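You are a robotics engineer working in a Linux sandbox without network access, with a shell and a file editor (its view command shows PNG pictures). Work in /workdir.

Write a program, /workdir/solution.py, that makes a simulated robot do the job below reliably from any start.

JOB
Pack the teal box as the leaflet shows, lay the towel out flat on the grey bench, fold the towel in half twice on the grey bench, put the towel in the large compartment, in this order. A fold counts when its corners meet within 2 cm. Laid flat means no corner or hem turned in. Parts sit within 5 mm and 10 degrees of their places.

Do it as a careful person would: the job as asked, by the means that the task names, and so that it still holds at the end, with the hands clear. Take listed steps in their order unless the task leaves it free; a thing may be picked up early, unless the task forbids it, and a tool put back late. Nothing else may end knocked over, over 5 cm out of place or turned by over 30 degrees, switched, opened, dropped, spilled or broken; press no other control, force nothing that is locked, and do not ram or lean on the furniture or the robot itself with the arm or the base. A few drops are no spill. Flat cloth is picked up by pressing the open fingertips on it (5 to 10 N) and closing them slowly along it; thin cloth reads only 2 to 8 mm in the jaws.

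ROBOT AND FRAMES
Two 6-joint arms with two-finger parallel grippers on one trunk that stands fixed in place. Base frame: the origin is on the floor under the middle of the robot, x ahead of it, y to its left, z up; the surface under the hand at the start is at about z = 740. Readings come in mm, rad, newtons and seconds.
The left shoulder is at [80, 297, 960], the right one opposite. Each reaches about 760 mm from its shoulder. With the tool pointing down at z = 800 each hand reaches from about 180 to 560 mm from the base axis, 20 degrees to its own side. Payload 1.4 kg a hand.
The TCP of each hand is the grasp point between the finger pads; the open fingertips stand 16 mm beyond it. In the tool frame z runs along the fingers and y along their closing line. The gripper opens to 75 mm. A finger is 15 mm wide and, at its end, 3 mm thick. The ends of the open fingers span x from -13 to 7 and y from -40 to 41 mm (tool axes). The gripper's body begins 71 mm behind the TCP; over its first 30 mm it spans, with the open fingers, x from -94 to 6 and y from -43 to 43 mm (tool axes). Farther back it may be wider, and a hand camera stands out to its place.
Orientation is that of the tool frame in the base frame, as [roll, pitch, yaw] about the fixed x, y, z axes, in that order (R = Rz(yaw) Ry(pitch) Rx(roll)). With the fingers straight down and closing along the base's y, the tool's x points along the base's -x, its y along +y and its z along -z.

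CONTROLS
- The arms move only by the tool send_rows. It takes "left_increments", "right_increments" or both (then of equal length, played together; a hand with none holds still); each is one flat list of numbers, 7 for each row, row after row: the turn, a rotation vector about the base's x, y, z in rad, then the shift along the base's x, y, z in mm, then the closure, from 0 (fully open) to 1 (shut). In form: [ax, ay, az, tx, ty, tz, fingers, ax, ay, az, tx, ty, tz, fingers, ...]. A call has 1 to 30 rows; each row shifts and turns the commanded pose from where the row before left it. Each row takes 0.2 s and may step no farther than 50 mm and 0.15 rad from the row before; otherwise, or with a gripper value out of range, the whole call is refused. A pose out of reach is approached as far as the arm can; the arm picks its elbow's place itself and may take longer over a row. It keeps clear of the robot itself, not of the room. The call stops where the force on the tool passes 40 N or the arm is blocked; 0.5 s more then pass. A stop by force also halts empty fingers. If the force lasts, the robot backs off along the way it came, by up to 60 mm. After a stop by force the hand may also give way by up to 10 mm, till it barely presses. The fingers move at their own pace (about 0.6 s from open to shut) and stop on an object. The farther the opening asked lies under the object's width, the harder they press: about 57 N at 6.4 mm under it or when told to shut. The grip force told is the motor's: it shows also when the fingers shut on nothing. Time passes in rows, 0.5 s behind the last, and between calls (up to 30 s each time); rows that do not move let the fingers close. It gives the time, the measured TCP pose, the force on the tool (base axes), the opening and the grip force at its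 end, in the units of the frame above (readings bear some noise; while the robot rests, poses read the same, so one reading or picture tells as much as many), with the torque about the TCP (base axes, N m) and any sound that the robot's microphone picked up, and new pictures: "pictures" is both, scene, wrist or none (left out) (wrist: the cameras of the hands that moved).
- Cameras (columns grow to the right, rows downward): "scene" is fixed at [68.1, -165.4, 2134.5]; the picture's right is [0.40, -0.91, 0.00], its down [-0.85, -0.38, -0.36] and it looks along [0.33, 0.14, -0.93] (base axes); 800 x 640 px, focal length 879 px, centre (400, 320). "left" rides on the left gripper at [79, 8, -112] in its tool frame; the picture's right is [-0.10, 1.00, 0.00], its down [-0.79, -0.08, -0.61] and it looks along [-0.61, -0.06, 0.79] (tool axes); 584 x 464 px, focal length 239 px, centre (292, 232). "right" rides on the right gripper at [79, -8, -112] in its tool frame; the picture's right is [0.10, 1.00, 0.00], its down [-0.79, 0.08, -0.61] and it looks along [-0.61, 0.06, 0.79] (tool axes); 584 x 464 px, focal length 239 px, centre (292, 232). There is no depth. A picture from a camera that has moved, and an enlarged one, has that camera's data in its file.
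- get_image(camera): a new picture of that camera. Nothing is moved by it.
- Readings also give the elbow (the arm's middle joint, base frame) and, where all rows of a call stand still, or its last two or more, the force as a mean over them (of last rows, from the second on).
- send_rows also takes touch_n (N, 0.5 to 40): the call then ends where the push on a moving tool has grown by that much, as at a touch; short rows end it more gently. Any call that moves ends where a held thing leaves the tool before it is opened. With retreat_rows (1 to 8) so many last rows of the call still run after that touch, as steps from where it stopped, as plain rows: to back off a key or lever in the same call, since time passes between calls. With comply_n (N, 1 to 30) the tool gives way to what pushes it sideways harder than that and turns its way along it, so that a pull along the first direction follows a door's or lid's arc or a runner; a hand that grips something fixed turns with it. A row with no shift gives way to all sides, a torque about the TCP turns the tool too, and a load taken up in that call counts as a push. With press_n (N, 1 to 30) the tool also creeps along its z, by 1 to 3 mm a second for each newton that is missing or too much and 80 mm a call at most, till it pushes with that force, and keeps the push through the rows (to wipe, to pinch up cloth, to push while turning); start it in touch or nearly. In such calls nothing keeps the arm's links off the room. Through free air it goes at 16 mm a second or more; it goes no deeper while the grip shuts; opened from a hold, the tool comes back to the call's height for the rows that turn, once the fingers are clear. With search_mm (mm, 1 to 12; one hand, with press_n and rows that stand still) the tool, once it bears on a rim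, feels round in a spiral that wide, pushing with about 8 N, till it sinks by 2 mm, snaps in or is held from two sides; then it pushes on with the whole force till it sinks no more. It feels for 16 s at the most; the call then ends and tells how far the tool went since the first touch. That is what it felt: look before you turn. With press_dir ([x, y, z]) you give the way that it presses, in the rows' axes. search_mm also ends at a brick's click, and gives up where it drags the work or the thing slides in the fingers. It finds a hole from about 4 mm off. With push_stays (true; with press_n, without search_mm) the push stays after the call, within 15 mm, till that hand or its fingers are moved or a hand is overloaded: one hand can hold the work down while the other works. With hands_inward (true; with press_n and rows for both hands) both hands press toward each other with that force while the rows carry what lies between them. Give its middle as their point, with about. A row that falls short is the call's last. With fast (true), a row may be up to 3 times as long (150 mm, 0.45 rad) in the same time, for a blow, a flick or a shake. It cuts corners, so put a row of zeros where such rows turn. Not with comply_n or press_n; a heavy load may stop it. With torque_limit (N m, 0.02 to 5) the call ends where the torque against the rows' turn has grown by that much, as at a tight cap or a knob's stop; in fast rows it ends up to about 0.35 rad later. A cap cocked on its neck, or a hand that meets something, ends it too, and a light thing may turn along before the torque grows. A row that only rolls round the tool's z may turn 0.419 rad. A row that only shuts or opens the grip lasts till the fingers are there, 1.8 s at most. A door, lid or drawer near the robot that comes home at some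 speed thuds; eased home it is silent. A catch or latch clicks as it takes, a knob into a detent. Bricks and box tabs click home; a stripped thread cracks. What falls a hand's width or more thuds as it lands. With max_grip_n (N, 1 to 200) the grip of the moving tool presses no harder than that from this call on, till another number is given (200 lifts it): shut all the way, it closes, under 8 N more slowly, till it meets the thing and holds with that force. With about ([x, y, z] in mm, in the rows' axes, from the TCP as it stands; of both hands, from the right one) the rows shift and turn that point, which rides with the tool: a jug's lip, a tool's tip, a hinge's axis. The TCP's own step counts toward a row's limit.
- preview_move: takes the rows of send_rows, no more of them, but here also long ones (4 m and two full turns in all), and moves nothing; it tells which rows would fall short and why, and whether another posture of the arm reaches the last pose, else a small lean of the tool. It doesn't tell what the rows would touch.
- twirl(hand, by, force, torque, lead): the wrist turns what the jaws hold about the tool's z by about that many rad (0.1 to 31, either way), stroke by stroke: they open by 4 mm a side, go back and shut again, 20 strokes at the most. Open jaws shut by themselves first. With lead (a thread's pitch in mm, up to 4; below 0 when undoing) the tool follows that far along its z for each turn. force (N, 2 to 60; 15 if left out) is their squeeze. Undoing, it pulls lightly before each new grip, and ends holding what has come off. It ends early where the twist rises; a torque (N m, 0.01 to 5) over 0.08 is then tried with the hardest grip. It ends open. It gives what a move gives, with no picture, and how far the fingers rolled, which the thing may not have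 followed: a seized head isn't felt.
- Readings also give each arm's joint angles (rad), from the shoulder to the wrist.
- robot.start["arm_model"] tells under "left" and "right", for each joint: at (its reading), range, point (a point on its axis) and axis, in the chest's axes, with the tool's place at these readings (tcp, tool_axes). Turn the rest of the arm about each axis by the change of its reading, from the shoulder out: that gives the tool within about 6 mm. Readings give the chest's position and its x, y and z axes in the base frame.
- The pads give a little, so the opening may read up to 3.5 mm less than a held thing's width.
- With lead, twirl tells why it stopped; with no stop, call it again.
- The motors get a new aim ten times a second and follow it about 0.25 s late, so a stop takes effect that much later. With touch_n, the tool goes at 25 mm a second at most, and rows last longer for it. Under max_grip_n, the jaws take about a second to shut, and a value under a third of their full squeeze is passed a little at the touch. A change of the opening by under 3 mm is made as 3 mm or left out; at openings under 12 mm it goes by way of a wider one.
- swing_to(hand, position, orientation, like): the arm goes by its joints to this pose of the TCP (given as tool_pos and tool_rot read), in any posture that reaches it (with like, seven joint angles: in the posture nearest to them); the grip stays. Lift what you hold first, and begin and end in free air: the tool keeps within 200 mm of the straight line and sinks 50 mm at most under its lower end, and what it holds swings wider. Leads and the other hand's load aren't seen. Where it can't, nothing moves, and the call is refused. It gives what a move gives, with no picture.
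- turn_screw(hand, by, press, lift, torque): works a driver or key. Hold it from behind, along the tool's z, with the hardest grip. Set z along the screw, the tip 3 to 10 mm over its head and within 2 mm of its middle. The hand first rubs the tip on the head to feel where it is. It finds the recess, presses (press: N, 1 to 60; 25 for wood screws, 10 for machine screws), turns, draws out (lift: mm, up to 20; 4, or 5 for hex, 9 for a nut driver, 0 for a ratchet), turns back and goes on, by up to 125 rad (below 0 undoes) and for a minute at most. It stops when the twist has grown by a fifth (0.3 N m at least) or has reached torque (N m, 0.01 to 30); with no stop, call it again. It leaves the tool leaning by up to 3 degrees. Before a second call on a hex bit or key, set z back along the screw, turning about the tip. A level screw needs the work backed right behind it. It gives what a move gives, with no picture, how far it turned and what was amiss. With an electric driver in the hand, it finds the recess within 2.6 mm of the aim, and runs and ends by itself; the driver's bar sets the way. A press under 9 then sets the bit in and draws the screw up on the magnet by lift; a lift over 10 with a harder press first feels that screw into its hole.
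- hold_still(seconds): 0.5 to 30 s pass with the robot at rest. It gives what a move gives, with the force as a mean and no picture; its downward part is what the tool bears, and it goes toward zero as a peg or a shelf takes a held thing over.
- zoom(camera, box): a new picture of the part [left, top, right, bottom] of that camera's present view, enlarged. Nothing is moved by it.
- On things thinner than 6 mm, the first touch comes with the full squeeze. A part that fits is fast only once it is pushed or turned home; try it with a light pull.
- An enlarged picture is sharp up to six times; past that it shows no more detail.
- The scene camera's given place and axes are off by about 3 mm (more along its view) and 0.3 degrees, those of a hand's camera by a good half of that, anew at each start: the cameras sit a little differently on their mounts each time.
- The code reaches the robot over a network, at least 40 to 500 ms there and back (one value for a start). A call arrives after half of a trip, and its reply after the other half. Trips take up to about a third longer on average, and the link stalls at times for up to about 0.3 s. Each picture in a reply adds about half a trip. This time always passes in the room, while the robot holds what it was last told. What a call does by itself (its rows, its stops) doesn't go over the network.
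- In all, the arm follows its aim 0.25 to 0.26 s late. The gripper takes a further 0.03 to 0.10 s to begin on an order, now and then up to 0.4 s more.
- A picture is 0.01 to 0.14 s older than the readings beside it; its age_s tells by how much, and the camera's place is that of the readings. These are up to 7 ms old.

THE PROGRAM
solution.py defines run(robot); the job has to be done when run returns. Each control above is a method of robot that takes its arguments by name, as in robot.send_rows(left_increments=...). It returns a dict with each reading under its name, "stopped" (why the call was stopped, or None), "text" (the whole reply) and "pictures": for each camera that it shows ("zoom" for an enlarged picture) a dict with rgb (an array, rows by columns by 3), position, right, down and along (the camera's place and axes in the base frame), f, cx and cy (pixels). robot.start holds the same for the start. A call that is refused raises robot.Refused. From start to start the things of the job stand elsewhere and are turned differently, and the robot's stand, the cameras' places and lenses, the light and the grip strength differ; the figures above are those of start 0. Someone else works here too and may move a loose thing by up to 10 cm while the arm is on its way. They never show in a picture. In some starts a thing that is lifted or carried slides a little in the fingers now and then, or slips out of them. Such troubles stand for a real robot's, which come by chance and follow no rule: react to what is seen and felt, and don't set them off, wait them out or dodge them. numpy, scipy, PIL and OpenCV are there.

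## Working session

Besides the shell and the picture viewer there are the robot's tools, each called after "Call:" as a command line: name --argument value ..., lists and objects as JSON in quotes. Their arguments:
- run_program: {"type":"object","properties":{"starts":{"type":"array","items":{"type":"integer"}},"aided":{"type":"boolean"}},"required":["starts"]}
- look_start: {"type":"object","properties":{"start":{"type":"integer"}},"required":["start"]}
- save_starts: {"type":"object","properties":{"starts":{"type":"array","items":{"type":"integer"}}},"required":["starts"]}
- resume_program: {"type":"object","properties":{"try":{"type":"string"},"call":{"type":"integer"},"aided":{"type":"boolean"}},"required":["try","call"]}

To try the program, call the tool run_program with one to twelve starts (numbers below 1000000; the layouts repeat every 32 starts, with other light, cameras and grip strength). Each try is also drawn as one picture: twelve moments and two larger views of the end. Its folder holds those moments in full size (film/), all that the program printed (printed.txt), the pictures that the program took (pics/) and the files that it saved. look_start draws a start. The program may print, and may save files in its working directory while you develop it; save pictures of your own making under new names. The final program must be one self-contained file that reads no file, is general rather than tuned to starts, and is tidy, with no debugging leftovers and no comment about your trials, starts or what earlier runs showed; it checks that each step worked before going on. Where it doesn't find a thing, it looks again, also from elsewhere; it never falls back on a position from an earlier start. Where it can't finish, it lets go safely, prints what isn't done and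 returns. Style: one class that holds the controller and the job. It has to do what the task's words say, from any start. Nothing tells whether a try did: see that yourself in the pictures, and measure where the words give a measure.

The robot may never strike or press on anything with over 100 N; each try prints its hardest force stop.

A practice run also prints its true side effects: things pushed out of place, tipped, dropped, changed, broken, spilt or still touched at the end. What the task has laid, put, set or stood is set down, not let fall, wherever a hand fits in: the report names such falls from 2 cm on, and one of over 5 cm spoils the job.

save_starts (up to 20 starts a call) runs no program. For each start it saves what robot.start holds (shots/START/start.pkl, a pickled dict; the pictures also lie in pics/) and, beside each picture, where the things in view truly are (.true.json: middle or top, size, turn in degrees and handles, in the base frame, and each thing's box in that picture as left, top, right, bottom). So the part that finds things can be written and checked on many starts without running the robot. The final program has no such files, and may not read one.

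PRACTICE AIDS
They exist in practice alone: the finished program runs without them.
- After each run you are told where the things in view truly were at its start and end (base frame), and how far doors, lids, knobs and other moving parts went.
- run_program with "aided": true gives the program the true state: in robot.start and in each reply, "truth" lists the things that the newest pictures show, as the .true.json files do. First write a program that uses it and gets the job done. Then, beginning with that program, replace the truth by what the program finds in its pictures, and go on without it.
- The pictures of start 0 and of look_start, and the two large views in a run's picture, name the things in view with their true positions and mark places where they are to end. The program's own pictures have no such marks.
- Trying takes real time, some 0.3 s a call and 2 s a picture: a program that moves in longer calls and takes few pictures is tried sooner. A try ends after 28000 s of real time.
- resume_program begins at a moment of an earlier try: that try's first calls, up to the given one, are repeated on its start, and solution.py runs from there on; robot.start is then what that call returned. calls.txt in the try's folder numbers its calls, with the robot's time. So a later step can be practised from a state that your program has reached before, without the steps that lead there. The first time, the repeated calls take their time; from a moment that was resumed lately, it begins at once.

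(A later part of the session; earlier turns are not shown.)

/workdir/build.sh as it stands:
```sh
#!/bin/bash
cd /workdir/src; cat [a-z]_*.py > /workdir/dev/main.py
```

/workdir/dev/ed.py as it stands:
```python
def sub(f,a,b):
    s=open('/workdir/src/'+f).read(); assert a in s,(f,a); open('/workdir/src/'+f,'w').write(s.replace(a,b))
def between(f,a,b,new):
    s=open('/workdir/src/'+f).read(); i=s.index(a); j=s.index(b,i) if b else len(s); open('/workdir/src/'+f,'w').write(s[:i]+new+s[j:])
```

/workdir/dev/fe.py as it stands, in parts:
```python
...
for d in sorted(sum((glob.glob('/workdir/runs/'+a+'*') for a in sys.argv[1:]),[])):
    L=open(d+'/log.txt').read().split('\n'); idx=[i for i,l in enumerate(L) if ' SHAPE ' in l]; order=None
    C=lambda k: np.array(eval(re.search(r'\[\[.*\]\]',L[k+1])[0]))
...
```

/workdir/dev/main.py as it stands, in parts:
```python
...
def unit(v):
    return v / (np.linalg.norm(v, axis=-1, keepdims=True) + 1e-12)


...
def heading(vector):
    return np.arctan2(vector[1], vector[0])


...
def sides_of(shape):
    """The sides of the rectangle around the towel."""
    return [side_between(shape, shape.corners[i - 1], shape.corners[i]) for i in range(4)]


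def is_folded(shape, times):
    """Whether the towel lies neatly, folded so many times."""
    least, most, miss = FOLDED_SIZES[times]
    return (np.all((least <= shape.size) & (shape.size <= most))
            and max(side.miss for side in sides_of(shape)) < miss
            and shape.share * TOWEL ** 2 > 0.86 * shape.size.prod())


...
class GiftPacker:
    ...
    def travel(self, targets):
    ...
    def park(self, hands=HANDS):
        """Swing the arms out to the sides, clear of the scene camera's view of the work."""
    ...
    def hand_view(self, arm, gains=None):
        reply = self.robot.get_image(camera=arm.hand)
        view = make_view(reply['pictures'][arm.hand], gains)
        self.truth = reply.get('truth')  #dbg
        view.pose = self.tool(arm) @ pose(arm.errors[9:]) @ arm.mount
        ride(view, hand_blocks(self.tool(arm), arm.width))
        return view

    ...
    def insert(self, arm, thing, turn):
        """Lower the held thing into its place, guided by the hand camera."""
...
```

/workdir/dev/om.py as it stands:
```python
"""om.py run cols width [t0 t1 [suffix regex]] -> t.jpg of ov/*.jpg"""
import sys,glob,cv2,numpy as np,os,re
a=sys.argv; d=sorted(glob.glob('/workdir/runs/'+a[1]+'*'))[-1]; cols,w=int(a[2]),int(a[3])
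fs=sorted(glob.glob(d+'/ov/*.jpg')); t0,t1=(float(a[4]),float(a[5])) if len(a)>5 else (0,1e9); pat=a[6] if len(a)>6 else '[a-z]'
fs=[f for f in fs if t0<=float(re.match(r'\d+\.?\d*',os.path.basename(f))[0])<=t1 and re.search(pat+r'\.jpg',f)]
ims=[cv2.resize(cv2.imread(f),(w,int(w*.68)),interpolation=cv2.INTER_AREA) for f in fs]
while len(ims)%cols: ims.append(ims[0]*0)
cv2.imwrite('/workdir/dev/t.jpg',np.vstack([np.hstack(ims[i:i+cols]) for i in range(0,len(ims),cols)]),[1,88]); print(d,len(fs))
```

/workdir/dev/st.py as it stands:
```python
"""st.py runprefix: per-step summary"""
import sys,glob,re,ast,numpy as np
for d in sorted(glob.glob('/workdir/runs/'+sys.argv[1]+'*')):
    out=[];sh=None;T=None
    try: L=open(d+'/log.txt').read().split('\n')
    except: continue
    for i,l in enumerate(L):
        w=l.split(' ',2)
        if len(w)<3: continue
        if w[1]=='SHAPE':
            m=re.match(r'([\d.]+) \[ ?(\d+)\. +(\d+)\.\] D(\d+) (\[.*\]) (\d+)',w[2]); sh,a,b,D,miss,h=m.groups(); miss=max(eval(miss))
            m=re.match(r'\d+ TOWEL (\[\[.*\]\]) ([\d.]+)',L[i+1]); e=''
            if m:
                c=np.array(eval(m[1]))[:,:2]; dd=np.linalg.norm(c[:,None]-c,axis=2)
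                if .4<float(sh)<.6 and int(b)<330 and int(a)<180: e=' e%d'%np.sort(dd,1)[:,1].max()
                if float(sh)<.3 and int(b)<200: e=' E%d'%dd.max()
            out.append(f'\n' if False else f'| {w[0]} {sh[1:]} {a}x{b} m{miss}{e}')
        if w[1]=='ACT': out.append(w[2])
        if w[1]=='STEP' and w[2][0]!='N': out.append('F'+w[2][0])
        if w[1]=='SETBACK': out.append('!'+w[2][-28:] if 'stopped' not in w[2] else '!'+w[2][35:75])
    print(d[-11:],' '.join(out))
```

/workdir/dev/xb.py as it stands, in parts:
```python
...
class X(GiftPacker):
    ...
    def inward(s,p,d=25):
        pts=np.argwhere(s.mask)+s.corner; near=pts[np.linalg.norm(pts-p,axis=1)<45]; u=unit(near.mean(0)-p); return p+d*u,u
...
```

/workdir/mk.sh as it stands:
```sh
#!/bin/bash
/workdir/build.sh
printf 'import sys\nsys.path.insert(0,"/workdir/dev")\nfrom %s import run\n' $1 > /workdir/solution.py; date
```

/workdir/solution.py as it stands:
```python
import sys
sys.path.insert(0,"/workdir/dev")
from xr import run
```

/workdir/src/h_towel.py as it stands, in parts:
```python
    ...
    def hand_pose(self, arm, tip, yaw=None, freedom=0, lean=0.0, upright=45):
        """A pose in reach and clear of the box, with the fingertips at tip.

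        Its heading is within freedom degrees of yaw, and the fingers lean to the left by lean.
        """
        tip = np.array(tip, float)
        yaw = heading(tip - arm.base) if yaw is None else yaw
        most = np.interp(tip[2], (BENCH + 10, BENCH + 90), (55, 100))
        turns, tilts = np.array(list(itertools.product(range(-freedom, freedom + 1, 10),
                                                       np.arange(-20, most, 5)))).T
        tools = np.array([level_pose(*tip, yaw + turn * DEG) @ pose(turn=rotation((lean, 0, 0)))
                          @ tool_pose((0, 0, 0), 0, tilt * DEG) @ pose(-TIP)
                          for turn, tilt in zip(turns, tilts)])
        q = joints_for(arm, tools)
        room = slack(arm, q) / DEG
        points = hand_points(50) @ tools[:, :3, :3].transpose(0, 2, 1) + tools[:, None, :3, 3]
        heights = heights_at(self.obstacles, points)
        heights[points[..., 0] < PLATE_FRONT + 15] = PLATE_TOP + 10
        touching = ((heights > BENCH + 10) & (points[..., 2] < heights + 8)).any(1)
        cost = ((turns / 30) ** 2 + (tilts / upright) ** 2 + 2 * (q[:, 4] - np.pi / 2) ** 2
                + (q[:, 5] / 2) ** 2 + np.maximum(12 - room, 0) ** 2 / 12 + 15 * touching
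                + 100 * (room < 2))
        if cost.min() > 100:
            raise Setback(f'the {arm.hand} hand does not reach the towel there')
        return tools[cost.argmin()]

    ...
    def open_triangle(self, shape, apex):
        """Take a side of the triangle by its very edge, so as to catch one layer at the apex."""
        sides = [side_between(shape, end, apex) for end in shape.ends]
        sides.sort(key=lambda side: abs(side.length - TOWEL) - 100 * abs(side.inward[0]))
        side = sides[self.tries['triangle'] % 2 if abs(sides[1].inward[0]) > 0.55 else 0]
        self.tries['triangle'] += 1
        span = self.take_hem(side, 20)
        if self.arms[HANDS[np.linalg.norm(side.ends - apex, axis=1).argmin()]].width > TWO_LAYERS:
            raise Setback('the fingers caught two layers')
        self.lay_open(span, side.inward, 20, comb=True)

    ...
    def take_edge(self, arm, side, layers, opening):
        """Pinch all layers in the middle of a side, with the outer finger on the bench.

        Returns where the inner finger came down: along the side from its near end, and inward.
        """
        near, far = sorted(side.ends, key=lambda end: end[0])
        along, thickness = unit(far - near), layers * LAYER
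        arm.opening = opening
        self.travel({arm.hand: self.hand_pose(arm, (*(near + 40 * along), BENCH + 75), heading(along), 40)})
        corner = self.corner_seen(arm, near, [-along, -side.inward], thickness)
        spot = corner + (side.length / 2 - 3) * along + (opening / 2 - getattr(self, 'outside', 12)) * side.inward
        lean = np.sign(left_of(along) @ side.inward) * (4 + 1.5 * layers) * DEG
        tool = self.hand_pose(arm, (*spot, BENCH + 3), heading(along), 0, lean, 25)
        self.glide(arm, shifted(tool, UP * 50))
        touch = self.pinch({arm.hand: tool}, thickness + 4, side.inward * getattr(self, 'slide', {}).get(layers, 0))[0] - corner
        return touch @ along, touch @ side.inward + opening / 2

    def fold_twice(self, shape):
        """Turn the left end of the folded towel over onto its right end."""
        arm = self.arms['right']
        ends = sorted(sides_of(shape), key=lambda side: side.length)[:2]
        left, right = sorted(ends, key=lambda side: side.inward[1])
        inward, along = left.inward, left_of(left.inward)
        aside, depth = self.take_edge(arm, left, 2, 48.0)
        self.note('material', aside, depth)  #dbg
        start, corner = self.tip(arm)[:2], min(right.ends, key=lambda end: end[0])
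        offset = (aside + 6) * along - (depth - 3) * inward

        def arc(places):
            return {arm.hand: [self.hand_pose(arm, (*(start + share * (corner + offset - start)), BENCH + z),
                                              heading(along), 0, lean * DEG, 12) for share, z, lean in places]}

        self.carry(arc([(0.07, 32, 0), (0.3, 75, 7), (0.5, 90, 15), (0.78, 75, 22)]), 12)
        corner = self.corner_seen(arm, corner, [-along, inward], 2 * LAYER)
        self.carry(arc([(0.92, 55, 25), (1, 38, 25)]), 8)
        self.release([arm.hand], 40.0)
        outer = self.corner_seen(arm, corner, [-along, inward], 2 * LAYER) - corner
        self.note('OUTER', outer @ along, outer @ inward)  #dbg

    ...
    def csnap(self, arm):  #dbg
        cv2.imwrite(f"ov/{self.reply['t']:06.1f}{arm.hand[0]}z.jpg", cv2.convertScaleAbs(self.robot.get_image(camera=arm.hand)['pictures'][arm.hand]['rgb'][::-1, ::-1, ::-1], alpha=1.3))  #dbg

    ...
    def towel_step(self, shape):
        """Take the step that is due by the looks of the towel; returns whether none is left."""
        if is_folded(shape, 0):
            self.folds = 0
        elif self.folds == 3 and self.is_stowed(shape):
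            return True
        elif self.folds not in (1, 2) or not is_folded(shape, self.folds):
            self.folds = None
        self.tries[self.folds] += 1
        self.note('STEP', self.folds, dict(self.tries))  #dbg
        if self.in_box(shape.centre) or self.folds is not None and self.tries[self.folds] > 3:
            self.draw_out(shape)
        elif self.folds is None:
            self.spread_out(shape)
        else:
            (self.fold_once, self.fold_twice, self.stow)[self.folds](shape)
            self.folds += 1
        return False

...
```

Call:
resume_program --try "042_start0" --call 378 --aided true

```text
start 0: the program ran to its end; ended at 965 s after 81 calls; force stops 0; side effects: none; picture: runs/048_start0/film.png
truly, at the start (base frame, mm): foam inlay middle [635.0, 134.0, 750.0], turned 85.0 degrees; orange lotion bottle middle [376.0, 214.0, 772.0], turned 136.0 degrees; blue lotion bottle middle [534.0, 235.0, 772.0], turned -24.0 degrees; green lotion bottle middle [272.0, 22.0, 772.0], turned -104.0 degrees; red lotion bottle middle [483.0, 174.0, 772.0], turned 137.0 degrees; purple wrapped soap middle [333.0, 145.0, 762.0], turned 62.0 degrees; pink wrapped soap middle [491.0, 114.0, 762.0], turned 138.0 degrees; cream wrapped soap middle [290.0, 210.0, 762.0], turned 22.0 degrees; towel middle [428.0, -43.0, 762.0], its own corners [[413.0, 33.0, 766.0], [473.0, -33.0, 743.0], [455.0, 34.0, 743.0], [333.0, -156.0, 744.0]], 27% lying open; grey bench top [595.0, -230.0, 740.0], turned -90.0 degrees; large compartment top [392.0, 380.0, 744.0], turned -90.0 degrees; teal box middle [440.0, 380.0, 758.0], turned -90.0 degrees; pink sample box middle [445.0, 605.0, 748.0], turned 0.0 degrees; white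 mailer right inner wall middle [310.0, 621.0, 741.0], turned to 0.0 degrees (shut 90.0, open 0.0)
truly, at the end (base frame, mm): foam inlay middle [538.0, 378.0, 754.0], turned -90.0 degrees; orange lotion bottle middle [559.0, 448.0, 776.0], turned 106.0 degrees; blue lotion bottle middle [560.0, 402.0, 776.0], turned -8.0 degrees; green lotion bottle middle [558.0, 354.0, 776.0], turned 15.0 degrees; red lotion bottle middle [558.0, 308.0, 776.0], turned -177.0 degrees; purple wrapped soap middle [516.0, 441.0, 766.0], turned 90.0 degrees; pink wrapped soap middle [517.0, 378.0, 766.0], turned 90.0 degrees; cream wrapped soap middle [516.0, 315.0, 766.0], turned 90.0 degrees; towel middle [396.0, 375.0, 756.0], its own corners [[321.0, 305.0, 752.0], [343.0, 296.0, 764.0], [332.0, 323.0, 781.0], [324.0, 301.0, 747.0]], 26% lying open; grey bench top [595.0, -230.0, 740.0], turned -90.0 degrees; large compartment top [390.0, 379.0, 744.0], turned -90.0 degrees; white mailer right inner wall middle [310.0, 621.0, 741.0], turned to 0.0 degrees (shut 90.0, open 0.0); white mailer right wall top middle [310.0, 655.0, 741.0], turned to 0.0 degrees (shut 90.0, open 0.0); white mailer right outer wall middle [310.0, 690.0, 741.0], turned to -0.0 degrees (shut 90.0, open 0.0); white mailer right back ear middle [396.0, 700.0, 741.0], turned to 0.0 degrees (shut 90.0, open 0.0); pink sample box middle [445.0, 605.0, 748.0], turned 0.0 degrees
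truly, parts that move: white mailer right inner wall turns from 90 (shut) to 0 (open) degrees: 0 at the start, 0 to 0 on the way, 0 at the end; white mailer right front ear turns from 90 (shut) to 0 (open) degrees: -0 at the start, -0 to -0 on the way, -0 at the end; white mailer right wall top turns from 90 (shut) to 0 (open) degrees: 0 at the start, 0 to 0 on the way, 0 at the end; white mailer right outer wall turns from 90 (shut) to 0 (open) degrees: -0 at the start, -0 to -0 on the way, -0 at the end; white mailer front wall turns from 90 (shut) to 0 (open) degrees: 0 at the start, 0 to 0 on the way, 0 at the end; white mailer right back ear turns from 90 (shut) to 0 (open) degrees: 0 at the start, 0 to 0 on the way, 0 at the end
```

```bash
cd /workdir; python dev/st.py 048; python dev/fe.py 048; grep -E ' (press|material|OUTER|carried|corner|STEP) ' runs/048_start0/log.txt | tail -32 | cut -c1-150; grep zoom runs/048_start0/calls.txt | tail -8; ls runs/048_start0/*.pkl; python dev/om.py 048 4 450 860 970
```

```text
/048_start0 | 773 .81 253x301 m19 open1 | 826 .93 298x298 m13 F0 | 877 .48 148x298 m5 e12 F1 | 922 .24 145x157 m10 E41 F2 | 965 .24 151x151 m6 E29
/048_start0 826 F1 top-bottom L (-4,-11) R (-4,12) ['3.8', '4.2'] [] 0.48 [148. 298.] D330 [5, 3, 1, 
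            877 F2 (28,-28) (-13,-22) (-9,-28) E41 ['5.6'] ['74.36 30.74'] [] 0.24 [145. 157.] D210 [6, 6, 10,
            922 ST (11,-27) (-11,-18) (-8,-22) E29 ['8.'] ['70.19 40.23'] [] 0.24 [151. 151.] D210 [5, 3, 6, 
816 carried [277.8  57.  752.4   5.6 -16.1   1.4   3.8] [ 275.4 -163.6  749.7    3.1    9.5   -1.3    3.8]
826 STEP 0 {'diagonal': 1, None: 3, 'triangle': 1, 'open': 2, 0: 1}
832 corner left [269.5  87. ] [  0.4 -11.6]
832 corner right [ 275.1 -190.5] [-1.2  9.3]
840 press [275.9  71.1 743.2  45.8   7.3] [ 279.9 -175.8  741.9   45.8    8.8] None
844 press [277.9  53.7 743.9   5.9   5.4] [ 279.5 -165.   742.5    7.7    5.8] stopped in row 6 (right hand): the held thing left the tool; the comman
847 press [278.5  51.  742.7   3.8   9.1] [ 279.2 -164.   741.9    4.2    8. ] None
853 carried [ 211.2   57.  1062.4   -0.8  -12.4    2.4    3.8] [ 210.4 -159.7 1062.7   -1.6    9.7    2.7    4.2]
862 carried [390.2  59.3 807.6  -1.8 -10.1  -6.4   3.8] [ 390.4 -157.3  809.6   -1.6   12.1   -4.4    3.8]
862 corner left [340. 101.] [18.  1.]
862 corner right [ 336. -201.] [14. -1.]
867 carried [348.6  54.8 764.1   5.1  -7.5   4.1   3.8] [ 344.6 -159.9  762.     4.1    6.6    2.     3.8]
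877 STEP 1 {'diagonal': 1, None: 3, 'triangle': 1, 'open': 2, 0: 1, 1: 1}
884 corner right [341.  98.] [ 4. -1.]
893 press [415.4  91.1 747.9  47.9   1.9] None
895 press [415.4  91.3 746.   47.9   8.6] None
897 press [422.1  89.9 749.1  14.    5.3] stopped in row 5 (right hand): the held thing left the tool; the commanded pose is now the measured one
903 press [426.2  93.8 748.2   6.3   6.8] None
904 material 74.36 30.74
909 carried [ 416.1 -114.5  807.2   -3.3   -1.6   -7.8    5.6]
909 corner right [ 332. -177.] [-5. 22.]
912 carried [ 412.7 -147.9  779.8    0.3    1.3    1.8    5.6]
916 corner right [ 331. -177.] [-1.  0.]
916 OUTER -1.0 0.0
922 STEP 2 {'diagonal': 1, None: 3, 'triangle': 1, 'open': 2, 0: 1, 1: 1, 2: 1}
928 corner left [336.9 -22.3] [-1.8  0.2]
934 press [406.5 -39.6 754.1  49.7   1.4] None
936 press [406.4 -40.2 746.1  49.7   5.7] None
940 press [406.5 -49.8 747.9   9.8   9.4] None
940 material 70.19 40.23
950 carried [388.6 281.9 844.3  -0.6  -0.9  -4.7   8. ]
956 carried [389.2 420.2 769.4  -1.3  -4.6  -0.6   8. ]
363 729.5 s zoom
378 773.0 s zoom
380 773.7 s zoom
398 826.0 s zoom
420 877.5 s zoom
440 921.7 s zoom
451 950.7 s zoom
459 965.1 s zoom
runs/048_start0/st_773.pkl
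runs/048_start0/st_826.pkl
runs/048_start0/st_877.pkl
runs/048_start0/st_922.pkl
runs/048_start0/st_965.pkl
/workdir/runs/048_start0 12
```

View /workdir/dev/t.jpg

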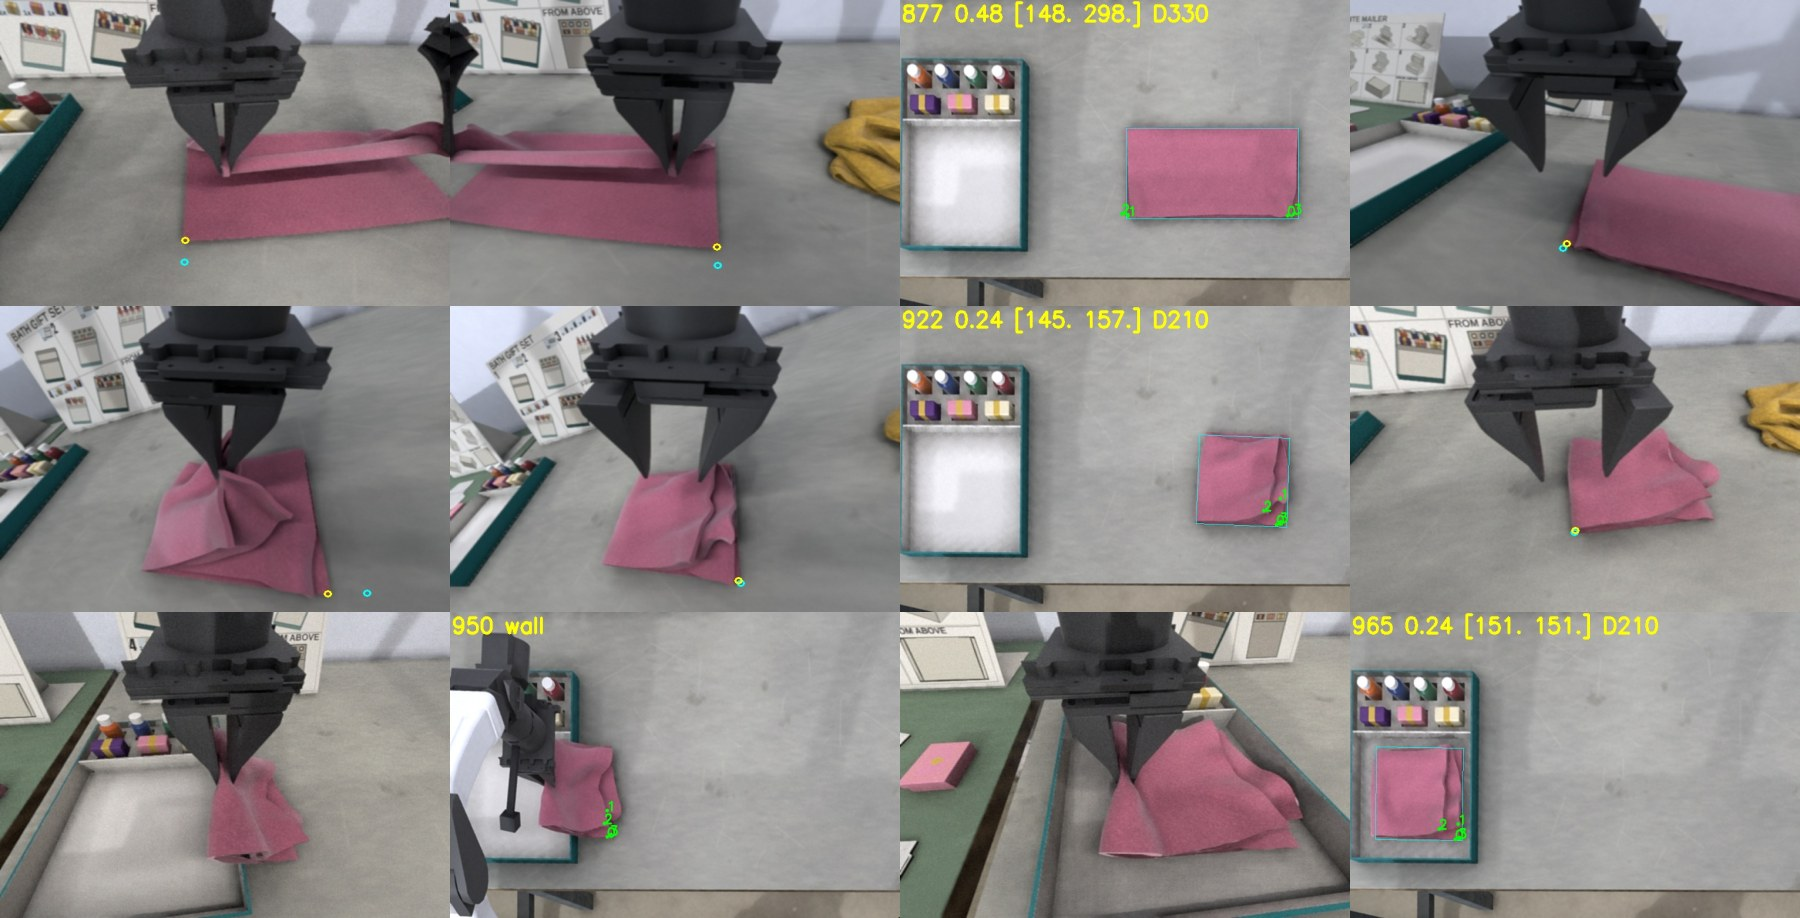

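```bash
cd /workdir && cat > /tmp/e3.py <<'E'
import sys; sys.path.insert(0,'/workdir/dev')
from ed import *
sub('h_towel.py','''    def fold_twice(self, shape):''','''    def layer_spread(self, arm, shape):
        """How far the lower layers stick out from under the top one at the four corners."""
        side = max(sides_of(shape), key=lambda side: side.inward[1])
        near, far = sorted(side.ends, key=lambda end: end[0])
        along = unit(far - near)
        spot = near + 85 * along - 45 * side.inward
        arm.opening = OPEN
        self.travel({arm.hand: self.hand_pose(arm, (*spot, BENCH + 75), heading(along), 20, upright=10)})
        view = self.hand_view(arm, arm.gains)
        import pickle; pickle.dump((view, near, along, side.inward, self.folds, next((t['own_corners'] for t in self.truth or [] if t['name'] == 'towel'), None)), open(f"ly_{self.reply['t']:.0f}.pkl", 'wb')); self.csnap(arm)  #dbg
        return 0

    def fold_twice(self, shape):''')
sub('h_towel.py','''        if is_folded(shape, 0):
            self.folds = 0
''','''        if self.folds in (2, 3): self.layer_spread(self.arms['left' if self.folds == 3 else 'right'], shape); self.park()  #dbg
        if is_folded(shape, 0):
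            self.folds = 0
''')
E
python /tmp/e3.py; cat > dev/xr.txt <<'E'
state='048_start0/st_877.pkl'; steps=3
def pre(s): s.slide={2:24,4:14}; s.folds=1
E
./mk.sh xr; sed -i 's/^            out.append(f.\\n. if False else /            out.append(/' dev/st.py; sed -i 's/order=None$/order=[2,1,0,3] if "start0" in d else None/' dev/fe.py
```

```text
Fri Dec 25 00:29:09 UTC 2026
```

Call:
resume_program --try "048_start0" --call 420 --aided true

```text
start 0: the program ran to its end; ended at 980 s after 50 calls; force stops 0; side effects: none; picture: runs/049_start0/film.png
truly, at the start (base frame, mm): foam inlay middle [635.0, 134.0, 750.0], turned 85.0 degrees; orange lotion bottle middle [376.0, 214.0, 772.0], turned 136.0 degrees; blue lotion bottle middle [534.0, 235.0, 772.0], turned -24.0 degrees; green lotion bottle middle [272.0, 22.0, 772.0], turned -104.0 degrees; red lotion bottle middle [483.0, 174.0, 772.0], turned 137.0 degrees; purple wrapped soap middle [333.0, 145.0, 762.0], turned 62.0 degrees; pink wrapped soap middle [491.0, 114.0, 762.0], turned 138.0 degrees; cream wrapped soap middle [290.0, 210.0, 762.0], turned 22.0 degrees; towel middle [428.0, -43.0, 762.0], its own corners [[413.0, 33.0, 766.0], [473.0, -33.0, 743.0], [455.0, 34.0, 743.0], [333.0, -156.0, 744.0]], 27% lying open; grey bench top [595.0, -230.0, 740.0], turned -90.0 degrees; large compartment top [392.0, 380.0, 744.0], turned -90.0 degrees; teal box middle [440.0, 380.0, 758.0], turned -90.0 degrees; pink sample box middle [445.0, 605.0, 748.0], turned 0.0 degrees; white mailer right inner wall middle [310.0, 621.0, 741.0], turned to 0.0 degrees (shut 90.0, open 0.0)
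truly, at the end (base frame, mm): foam inlay middle [538.0, 378.0, 754.0], turned -90.0 degrees; orange lotion bottle middle [559.0, 448.0, 776.0], turned 106.0 degrees; blue lotion bottle middle [560.0, 402.0, 776.0], turned -8.0 degrees; green lotion bottle middle [558.0, 354.0, 776.0], turned 15.0 degrees; red lotion bottle middle [558.0, 308.0, 776.0], turned -177.0 degrees; purple wrapped soap middle [516.0, 441.0, 766.0], turned 90.0 degrees; pink wrapped soap middle [517.0, 378.0, 766.0], turned 90.0 degrees; cream wrapped soap middle [516.0, 315.0, 766.0], turned 90.0 degrees; towel middle [390.0, 379.0, 757.0], its own corners [[317.0, 313.0, 752.0], [319.0, 310.0, 774.0], [314.0, 321.0, 771.0], [319.0, 312.0, 747.0]], 26% lying open; grey bench top [595.0, -230.0, 740.0], turned -90.0 degrees; large compartment top [390.0, 379.0, 744.0], turned -90.0 degrees; white mailer right inner wall middle [310.0, 621.0, 741.0], turned to 0.0 degrees (shut 90.0, open 0.0); white mailer right wall top middle [310.0, 655.0, 741.0], turned to 0.0 degrees (shut 90.0, open 0.0); white mailer right outer wall middle [310.0, 690.0, 741.0], turned to -0.0 degrees (shut 90.0, open 0.0); white mailer right back ear middle [396.0, 700.0, 741.0], turned to 0.0 degrees (shut 90.0, open 0.0); pink sample box middle [445.0, 605.0, 748.0], turned 0.0 degrees
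truly, parts that move: white mailer right inner wall turns from 90 (shut) to 0 (open) degrees: 0 at the start, 0 to 0 on the way, 0 at the end; white mailer right front ear turns from 90 (shut) to 0 (open) degrees: -0 at the start, -0 to -0 on the way, -0 at the end; white mailer right wall top turns from 90 (shut) to 0 (open) degrees: 0 at the start, 0 to 0 on the way, 0 at the end; white mailer right outer wall turns from 90 (shut) to 0 (open) degrees: -0 at the start, -0 to -0 on the way, -0 at the end; white mailer front wall turns from 90 (shut) to 0 (open) degrees: 0 at the start, 0 to 0 on the way, 0 at the end; white mailer right back ear turns from 90 (shut) to 0 (open) degrees: 0 at the start, 0 to 0 on the way, 0 at the end
```

```bash
cd /workdir; python dev/fe.py 049; grep -E ' (press|OUTER|carried) ' runs/049_start0/log.txt | tail -32 | cut -c1-110;  python dev/om.py 049 4 400 860 1070
```

```text
            878 F2 (2,-11) (-1,1) (3,-5) E12 ['8.4'] ['73.25 34.28'] [] 0.24 [145. 156.] D204 [8, 12, 12
            916 ST (5,-11) (3,-8) (5,-9) E12 ['8.'] ['68.6 39.67'] [] 0.23 [145. 148.] D206 [7, 4, 1, 
893 press [413.8  87.8 746.8  47.9   4.6] None
896 press [413.9  87.7 746.3  47.9   6.1] None
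898 press [421.5  77.  749.4   8.4   9.3] None
904 carried [ 414.2 -115.2  807.1   -3.    -1.7   -7.9    8.4]
907 carried [ 414.5 -155.   779.3    0.3    1.7    1.3    8.4]
910 OUTER -2.0 8.0
939 press [406.4 -57.8 753.7  49.7   1.2] None
942 press [405.8 -59.  745.9  49.7   5.3] None
944 press [406.5 -74.6 752.6   8.    9.2] None
955 carried [385.9 279.7 844.9  -1.9  -3.1  -4.1   8. ]
961 carried [386.4 419.9 769.8  -2.6  -4.9  -0.2   8. ]
/workdir/runs/049_start0 12
```

View /workdir/dev/t.jpg

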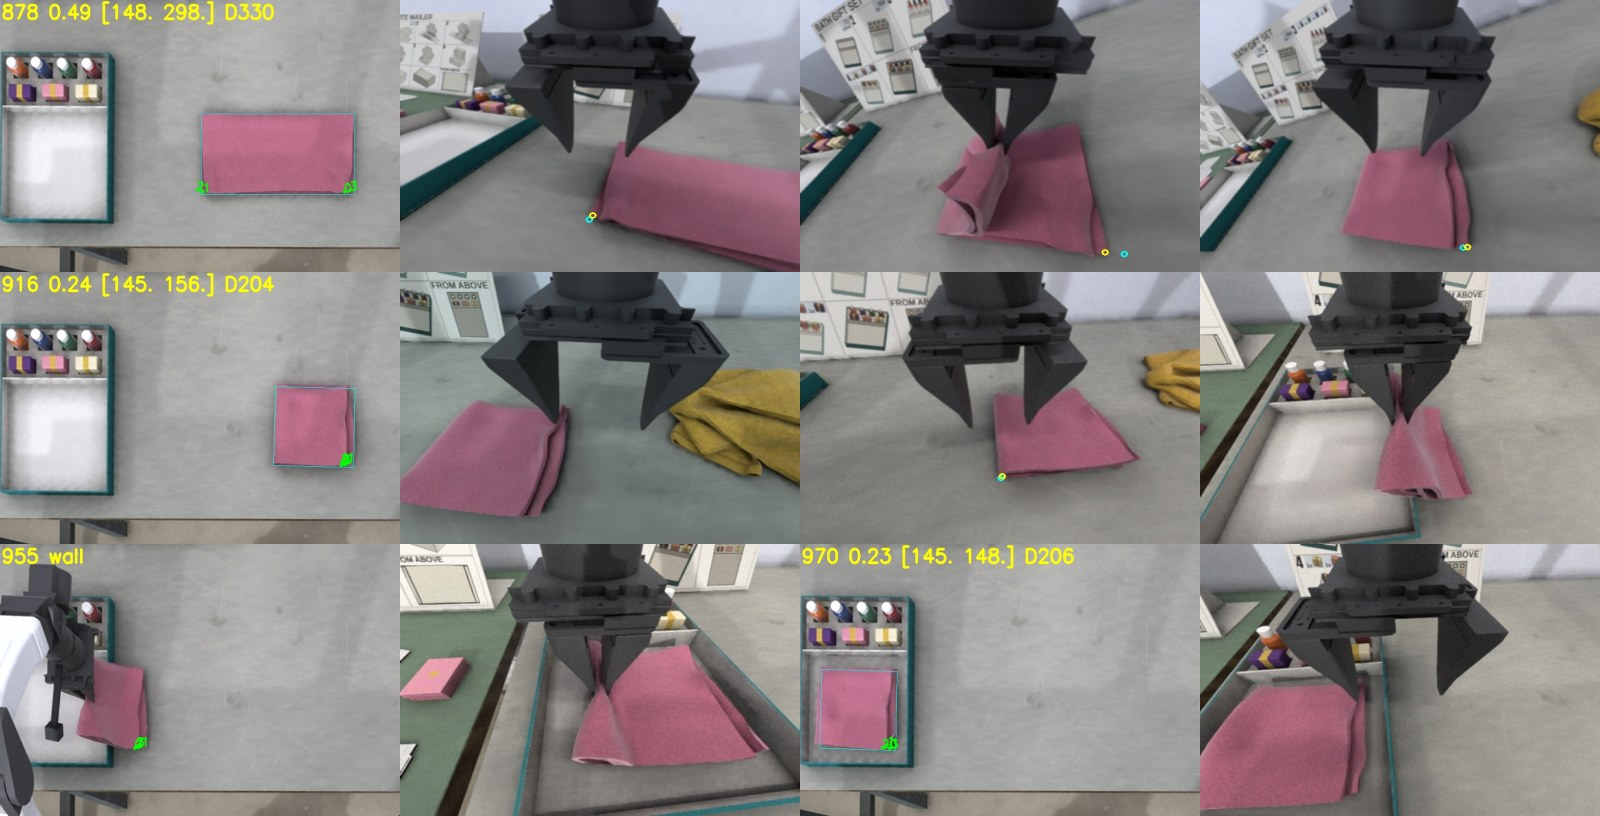

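```bash
cd /workdir && sed -i 's/spot = near + 85 \* along - 45 \* side.inward/spot = near + 55 * along - 45 * side.inward/' src/h_towel.py; cat > dev/xr.txt <<'E'
state='048_start0/st_877.pkl'; steps=3
def pre(s): s.slide={2:40,4:24}; s.folds=1
E
./mk.sh xr
```

```text
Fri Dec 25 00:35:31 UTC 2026
```

Call:
resume_program --try "048_start0" --call 420 --aided true

```text
start 0: the program ran to its end; ended at 979 s after 48 calls; force stops 0; side effects: none; picture: runs/050_start0/film.png
truly, at the start (base frame, mm): foam inlay middle [635.0, 134.0, 750.0], turned 85.0 degrees; orange lotion bottle middle [376.0, 214.0, 772.0], turned 136.0 degrees; blue lotion bottle middle [534.0, 235.0, 772.0], turned -24.0 degrees; green lotion bottle middle [272.0, 22.0, 772.0], turned -104.0 degrees; red lotion bottle middle [483.0, 174.0, 772.0], turned 137.0 degrees; purple wrapped soap middle [333.0, 145.0, 762.0], turned 62.0 degrees; pink wrapped soap middle [491.0, 114.0, 762.0], turned 138.0 degrees; cream wrapped soap middle [290.0, 210.0, 762.0], turned 22.0 degrees; towel middle [428.0, -43.0, 762.0], its own corners [[413.0, 33.0, 766.0], [473.0, -33.0, 743.0], [455.0, 34.0, 743.0], [333.0, -156.0, 744.0]], 27% lying open; grey bench top [595.0, -230.0, 740.0], turned -90.0 degrees; large compartment top [392.0, 380.0, 744.0], turned -90.0 degrees; teal box middle [440.0, 380.0, 758.0], turned -90.0 degrees; pink sample box middle [445.0, 605.0, 748.0], turned 0.0 degrees; white mailer right inner wall middle [310.0, 621.0, 741.0], turned to 0.0 degrees (shut 90.0, open 0.0)
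truly, at the end (base frame, mm): foam inlay middle [538.0, 378.0, 754.0], turned -90.0 degrees; orange lotion bottle middle [559.0, 448.0, 776.0], turned 106.0 degrees; blue lotion bottle middle [560.0, 402.0, 776.0], turned -8.0 degrees; green lotion bottle middle [558.0, 354.0, 776.0], turned 15.0 degrees; red lotion bottle middle [558.0, 308.0, 776.0], turned -177.0 degrees; purple wrapped soap middle [516.0, 441.0, 766.0], turned 90.0 degrees; pink wrapped soap middle [517.0, 378.0, 766.0], turned 90.0 degrees; cream wrapped soap middle [516.0, 315.0, 766.0], turned 90.0 degrees; towel middle [390.0, 381.0, 757.0], its own corners [[318.0, 320.0, 752.0], [320.0, 309.0, 772.0], [315.0, 321.0, 771.0], [321.0, 312.0, 747.0]], 26% lying open; grey bench top [595.0, -230.0, 740.0], turned -90.0 degrees; large compartment top [390.0, 379.0, 744.0], turned -90.0 degrees; white mailer right inner wall middle [310.0, 621.0, 741.0], turned to 0.0 degrees (shut 90.0, open 0.0); white mailer right wall top middle [310.0, 655.0, 741.0], turned to 0.0 degrees (shut 90.0, open 0.0); white mailer right outer wall middle [310.0, 690.0, 741.0], turned to -0.0 degrees (shut 90.0, open 0.0); white mailer right back ear middle [396.0, 700.0, 741.0], turned to 0.0 degrees (shut 90.0, open 0.0); pink sample box middle [445.0, 605.0, 748.0], turned 0.0 degrees
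truly, parts that move: white mailer right inner wall turns from 90 (shut) to 0 (open) degrees: 0 at the start, 0 to 0 on the way, 0 at the end; white mailer right front ear turns from 90 (shut) to 0 (open) degrees: -0 at the start, -0 to -0 on the way, -0 at the end; white mailer right wall top turns from 90 (shut) to 0 (open) degrees: 0 at the start, 0 to 0 on the way, 0 at the end; white mailer right outer wall turns from 90 (shut) to 0 (open) degrees: -0 at the start, -0 to -0 on the way, -0 at the end; white mailer front wall turns from 90 (shut) to 0 (open) degrees: 0 at the start, 0 to 0 on the way, 0 at the end; white mailer right back ear turns from 90 (shut) to 0 (open) degrees: 0 at the start, 0 to 0 on the way, 0 at the end
```

```bash
cd /workdir; python dev/fe.py 050; grep -E ' (press|OUTER|carried) ' runs/050_start0/log.txt | tail -32 | cut -c1-110;  python dev/om.py 050 4 400 900 1070
```

```text
            878 F2 (0,-12) (-2,3) (2,-3) E15 ['6.3'] ['73.87 34.05'] [] 0.24 [145. 156.] D204 [7, 14, 14
            914 ST (5,-12) (3,-1) (6,-9) E13 ['8.'] ['69.83 40.73'] [] 0.22 [144. 148.] D205 [9, 7, 3, 
891 press [413.8  87.8 747.1  47.9   1.6] None
894 press [413.9  88.  746.1  47.9   7.1] None
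896 press [421.7  73.9 749.8   8.    9.1] None
902 carried [ 415.4 -116.6  807.5   -2.3   -2.3   -7.5    6.3]
905 carried [ 414.  -155.7  778.6    0.1    0.4    0.6    6.3]
908 OUTER -2.0 11.79
937 press [407.6 -61.4 753.4  49.7   1.4] None
940 press [407.5 -62.1 745.6  49.7   6.8] None
942 press [409.3 -82.  748.8   8.    8.7] None
954 carried [388.1 280.1 845.4  -0.7  -2.6  -3.6   8. ]
959 carried [387.7 420.3 769.9  -2.3  -4.4  -0.1   8. ]
/workdir/runs/050_start0 10
```

View /workdir/dev/t.jpg

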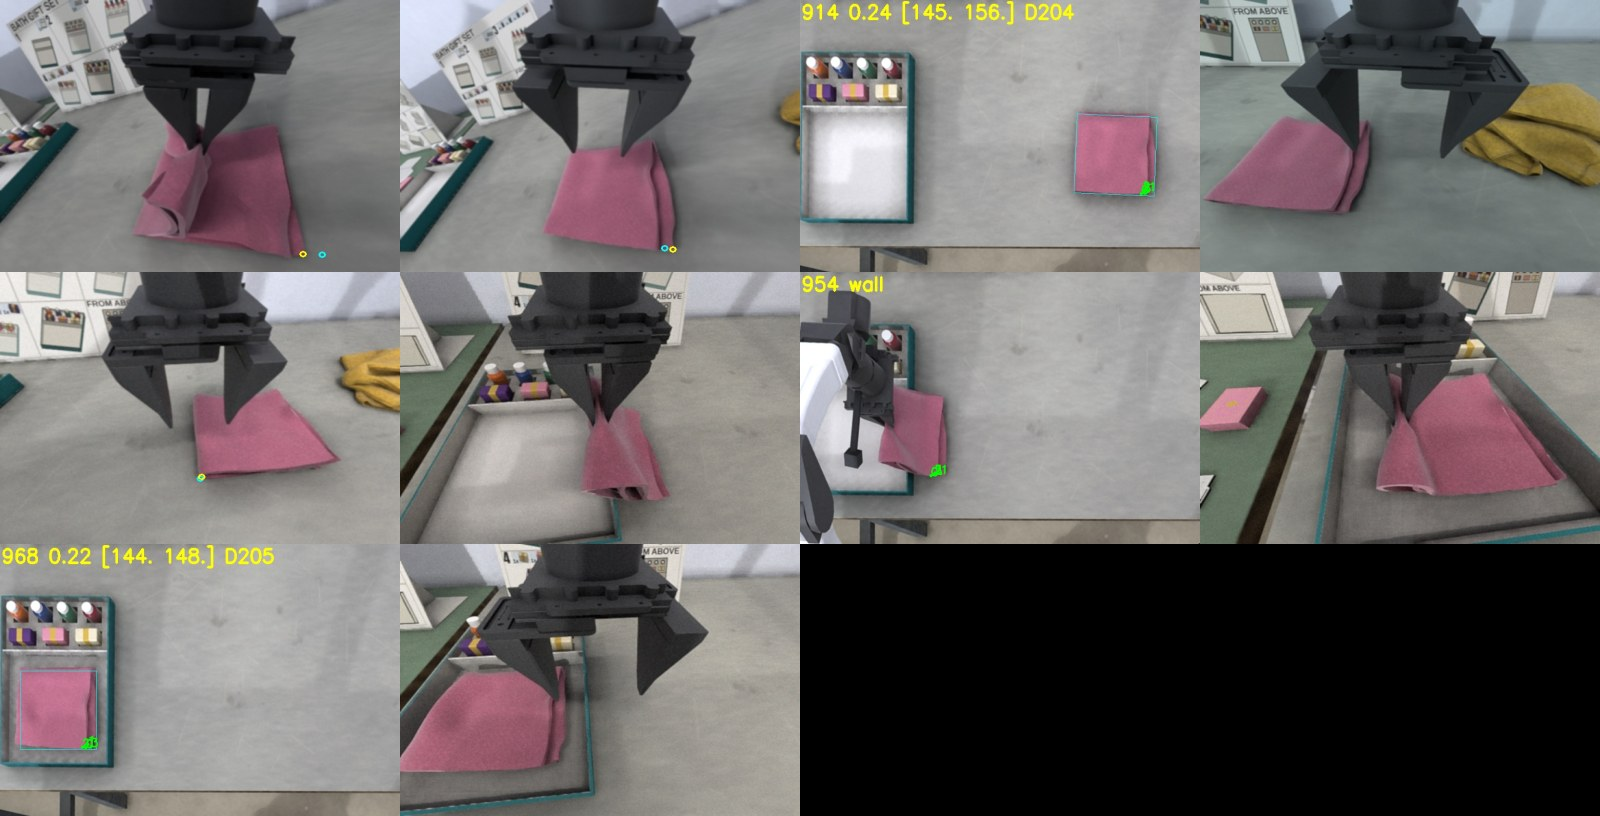

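```bash
cd /workdir && python - <<'E'
import sys; sys.path.insert(0,'/workdir/dev')
from ed import *
sub('h_towel.py',"side.inward * getattr(self, 'slide', {}).get(layers, 0))[0] - corner","side.inward * (34 - 4 * layers))[0] - corner")
sub('h_towel.py',"getattr(self, 'outside', 12)","12")
E
python dev/st.py 045 | sed 's/the fingers//g; s/ caught two layers/2L/g' | cut -c1-1100
```

```text
/045_start1 ! 8 (left hand): the held thing left the  | 578 .21 136x218 m57 draw | 624 .25 142x255 m51 draw !gers did not catch the towel | 667 .25 149x246 m98 draw | 716 .36 154x345 m85 draw | 774 .46 183x345 m99 draw | 824 .58 177x395 m69 diag | 884 .42 194x401 m137 tri !he fingers2L | 935 .42 190x379 m122 tri | 1006 .87 292x309 m37 open-1p | 1063 .90 293x297 m13 open1 | 1116 .95 295x300 m10 F0 | 1179 .48 148x305 m8 e17 F1 | 1232 .23 147x149 m5 E14 F2 | 1289 .22 141x148 m8 E24
045_start10 !y does not go into its place !the box is not where it was !the box is not where it was !no hand reaches the green !no hand reaches the green !no hand reaches the green !no hand reaches the green !no hand reaches the green ! 4 (left hand): the force on the tool pa !m does not go into its place !did not get hold of the pink !did not get hold of the pink !did not get hold of the pink !did not get hold of the pink !did not get hold of the pink !no hand reaches the green !no hand reaches the green !no hand reaches the green !no hand reaches the green !no hand reaches the green
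045_start11 !he inlay is not where it was | 541 .22 140x228 m86 draw | 581 .32 137x331 m81 draw | 623 .40 166x318 m61 draw | 671 .41 159x356 m88 draw | 713 .43 169x376 m101 diag | 766 .44 201x404 m137 tri | 834 .46 281x293 m198 tri | 896 .48 204x396 m135 tri !he fingers2L | 937 .48 204x394 m134 tri | 994 .48 209x396 m139 draw | 1038 .38 180x335 m131 draw | 1076 .40 170x292 m87 draw | 1122 .51 185x368 m82 diag | 1173 .45 206x405 m145 tri | 1234 .93 297x299 m18 open-1 | 1289 .98 299x303 m7 F0 | 1342 .48 148x299 m5 e9 F1 | 1383 .24 146x154 m8 E11 F2 | 1430 .23 150x153 m6 E13
045_start21 !e purple is not where it was | 458 .23 144x223 m76 draw | 503 .42 185x302 m61 draw | 553 .53 184x345 m71 draw | 600 .59 189x389 m82 diag | 652 .46 209x389 m133 tri | 717 .97 298x301 m7 F0 | 777 .48 147x306 m8 e9 F1 | 819 .23 147x153 m11 E13 F2 | 866 .23 149x151 m9 E14
/045_start3 ! 8 (left hand): the held thing left the  ! 8 (left hand): the held thing left the  | 533 .19 135x213 m63 draw | 568 .33 157x268 m55 draw | 610 .28 134x274 m43 draw | 645 .39 159x305 m89 draw | 690 .35 153x290 m83 draw | 727 .39 175x332 m97 draw | 765 .54 179x399 m86 diag | 814 .46 186x408 m125 tri !he fingers2L | 859 .46 178x395 m114 tri !es not reach the towel there | 864 .46 178x395 m114 tri !he fingers2L | 899 .46 180x386 m111 tri !he fingers2L | 934 .46 186x382 m112 draw !nd does not get to the towel | 956 .46 186x382 m112 draw | 992 .45 184x363 m88 draw | 1028 .29 157x288 m68 draw | 1066 .44 169x380 m101 diag | 1106 .46 202x405 m138 tri | 1171 .46 282x289 m190 tri | 1226 .46 281x288 m193 tri | 1282 .46 278x290 m193 tri !he fingers2L | 1317 .46 275x290 m189 draw | 1351 .45 192x367 m124 draw | 1388 .32 120x374 m70 diag | 1430 .44 199x390 m133 tri !he fingers2L | 1464 .43 192x383 m129 tri !he fingers2L | 1501 .44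 199x378 m129 tri
045_start30 | 475 .26 172x212 m42 draw | 520 .35 153x322 m72 draw | 575 .49 176x341 m92 draw | 622 .59 191x396 m65 diag | 673 .42 187x394 m120 tri | 741 .91 293x297 m27 open-1 | 798 .96 297x301 m15 open1 | 860 .96 298x300 m10 F0 | 922 .48 147x313 m8 e9 F1 | 971 .22 144x150 m8 E16 F2 | 1028 .23 148x153 m8 E15
/045_start4 | 458 .21 140x219 m64 draw | 499 .28 132x265 m52 draw | 543 .40 152x312 m73 draw | 580 .41 171x361 m88 draw | 619 .36 137x320 m63 draw | 659 .41 174x349 m80 draw | 695 .36 134x384 m71 diag | 738 .50 200x420 m140 tri | 798 .96 300x301 m10 F0 | 852 .49 151x300 m6 e11 F1 | 893 .25 151x161 m19 E20 F2 | 940 .25 156x160 m13 E30 | 983 .20 131x170 m29 E51 draw | 1020 .24 166x173 m39 E157 draw | 1062 .33 132x323 m84 draw | 1096 .35 133x304 m45 draw | 1142 .31 129x322 m63 draw | 1188 .38 135x355 m68 draw | 1225 .54 181x403 m80 diag | 1274 .44 200x407 m142 tri | 1337 .46 203x397 m138 tri | 1389 .47 203x395 m136 tri | 1452 .47 202x394 m132 tri !he fingers2L | 1487 .47 201x396 m132 draw | 1524 .39 149x347 m101 draw | 1568 .45 180x389 m134 diag
/045_start5 | 515 .20 139x222 m87 draw | 553 .29 167x247 m93 draw | 593 .24 138x223 m48 draw | 642 .39 186x332 m125 draw | 680 .35 138x339 m63 draw | 724 .54 174x398 m74 diag | 766 .45 207x402 m140 tri | 831 .47 286x289 m194 tri !he fingers2L | 865 .47 204x392 m139 tri !he fingers2L | 899 .47 202x392 m137 tri !he fingers2L | 938 .47 274x288 m185 draw | 976 .39 160x361 m105 draw | 1017 .37 150x355 m99 diag | 1064 .47 204x411 m142 tri | 1132 .77 284x294 m68 open1 | 1192 .96 298x300 m10 F0 | 1243 .48 148x299 m5 e14 F1 | 1278 .24 144x156 m5 E13 F2 | 1323 .23 147x150 m6 E13
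/045_start6 !he cream is not where it was | 439 .21 135x228 m77 draw | 475 .34 161x327 m114 draw | 516 .40 147x374 m77 diag | 559 .49 287x297 m200 tri | 619 .97 299x300 m9 F0 !he towel is not where it was | 666 .46 148x306 m12 e43 F1 | 704 .24 150x164 m25 E52 draw | 747 .24 151x172 m43 E84 draw | 783 .20 139x166 m31 E35 draw | 818 .17 142x153 m38 E31 draw | 858 .18 133x141 m31 E108 draw | 895 .26 146x212 m48 draw | 941 .29 124x293 m49 draw !nd does not get to the towel | 961 .30 129x293 m52 draw | 1002 .34 155x268 m66 draw | 1039 .56 185x391 m77 diag | 1080 .46 210x404 m139 tri | 1139 .46 204x401 m138 tri | 1186 .45 200x404 m144 tri | 1243 .45 202x402 m141 tri !he fingers2L | 1280 .45 199x395 m139 draw | 1322 .33 140x381 m90 diag | 1369 .45 212x399 m139 tri | 1428 .45 204x400 m142 tri | 1478 .48 207x399 m141 tri | 1535 .47 207x402 m141 tri
/045_start7 | 504 .22 140x224 m51 draw | 546 .33 150x287 m64 draw | 582 .35 162x269 m61 draw | 621 .31 145x281 m75 draw | 665 .40 161x276 m65 draw | 705 .33 164x303 m86 draw | 747 .36 160x306 m84 draw | 789 .44 159x301 m44 e83 draw ! arm does not reach that far | 819 .44 159x301 m44 e83 draw | 859 .33 138x283 m40 draw | 897 .29 154x256 m60 draw | 936 .31 183x205 m57 draw | 979 .29 135x287 m53 draw | 1018 .22 146x241 m91 draw | 1060 .37 178x337 m149 diag | 1104 .28 110x408 m63 diag | 1152 .30 105x412 m63 draw | 1190 .36 152x391 m108 diag | 1236 .48 200x423 m144 tri | 1301 .97 300x300 m8 F0 | 1354 .48 148x299 m6 e12 F1 | 1390 .24 143x157 m15 E14 F2 | 1434 .23 144x155 m8 E22
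/045_start8 | 511 .24 155x231 m96 draw | 554 .38 206x253 m69 draw | 591 .39 165x335 m83 draw | 629 .29 127x274 m43 draw | 670 .26 123x260 m54 draw | 710 .46 152x382 m70 diag | 751 .44 200x409 m140 tri | 802 .47 204x396 m137 tri !he fingers2L | 848 .48 206x390 m137 tri !he fingers2L | 881 .48 207x385 m137 tri !he fingers2L | 908 .48 210x387 m137 draw | 950 .34 154x356 m87 draw | 994 .35 174x326 m86 draw | 1036 .32 153x271 m46 draw | 1074 .44 177x334 m85 draw | 1112 .36 159x303 m75 draw | 1148 .45 191x327 m125 draw | 1186 .47 197x320 m124 draw | 1225 .37 159x360 m103 draw | 1262 .35 135x363 m85 draw | 1306 .42 186x342 m129 draw !gers did not catch the towel | 1334 .42 186x343 m129 draw | 1377 .39 187x300 m113 draw | 1420 .39 164x321 m64 draw | 1461 .44 166x369 m107 diag | 1504 .46 202x411 m139 tri
/045_start9 | 499 .23 145x222 m66 draw | 550 .24 117x259 m36 draw | 602 .31 145x278 m64 draw | 660 .38 163x397 m120 diag | 721 .42 177x413 m131 tri | 793 .94 296x299 m13 open-1 | 864 .97 300x302 m7 F0 | 935 .48 148x310 m7 e8 F1 | 984 .22 144x148 m4 E17 F2 | 1039 .23 145x154 m7 E15
```

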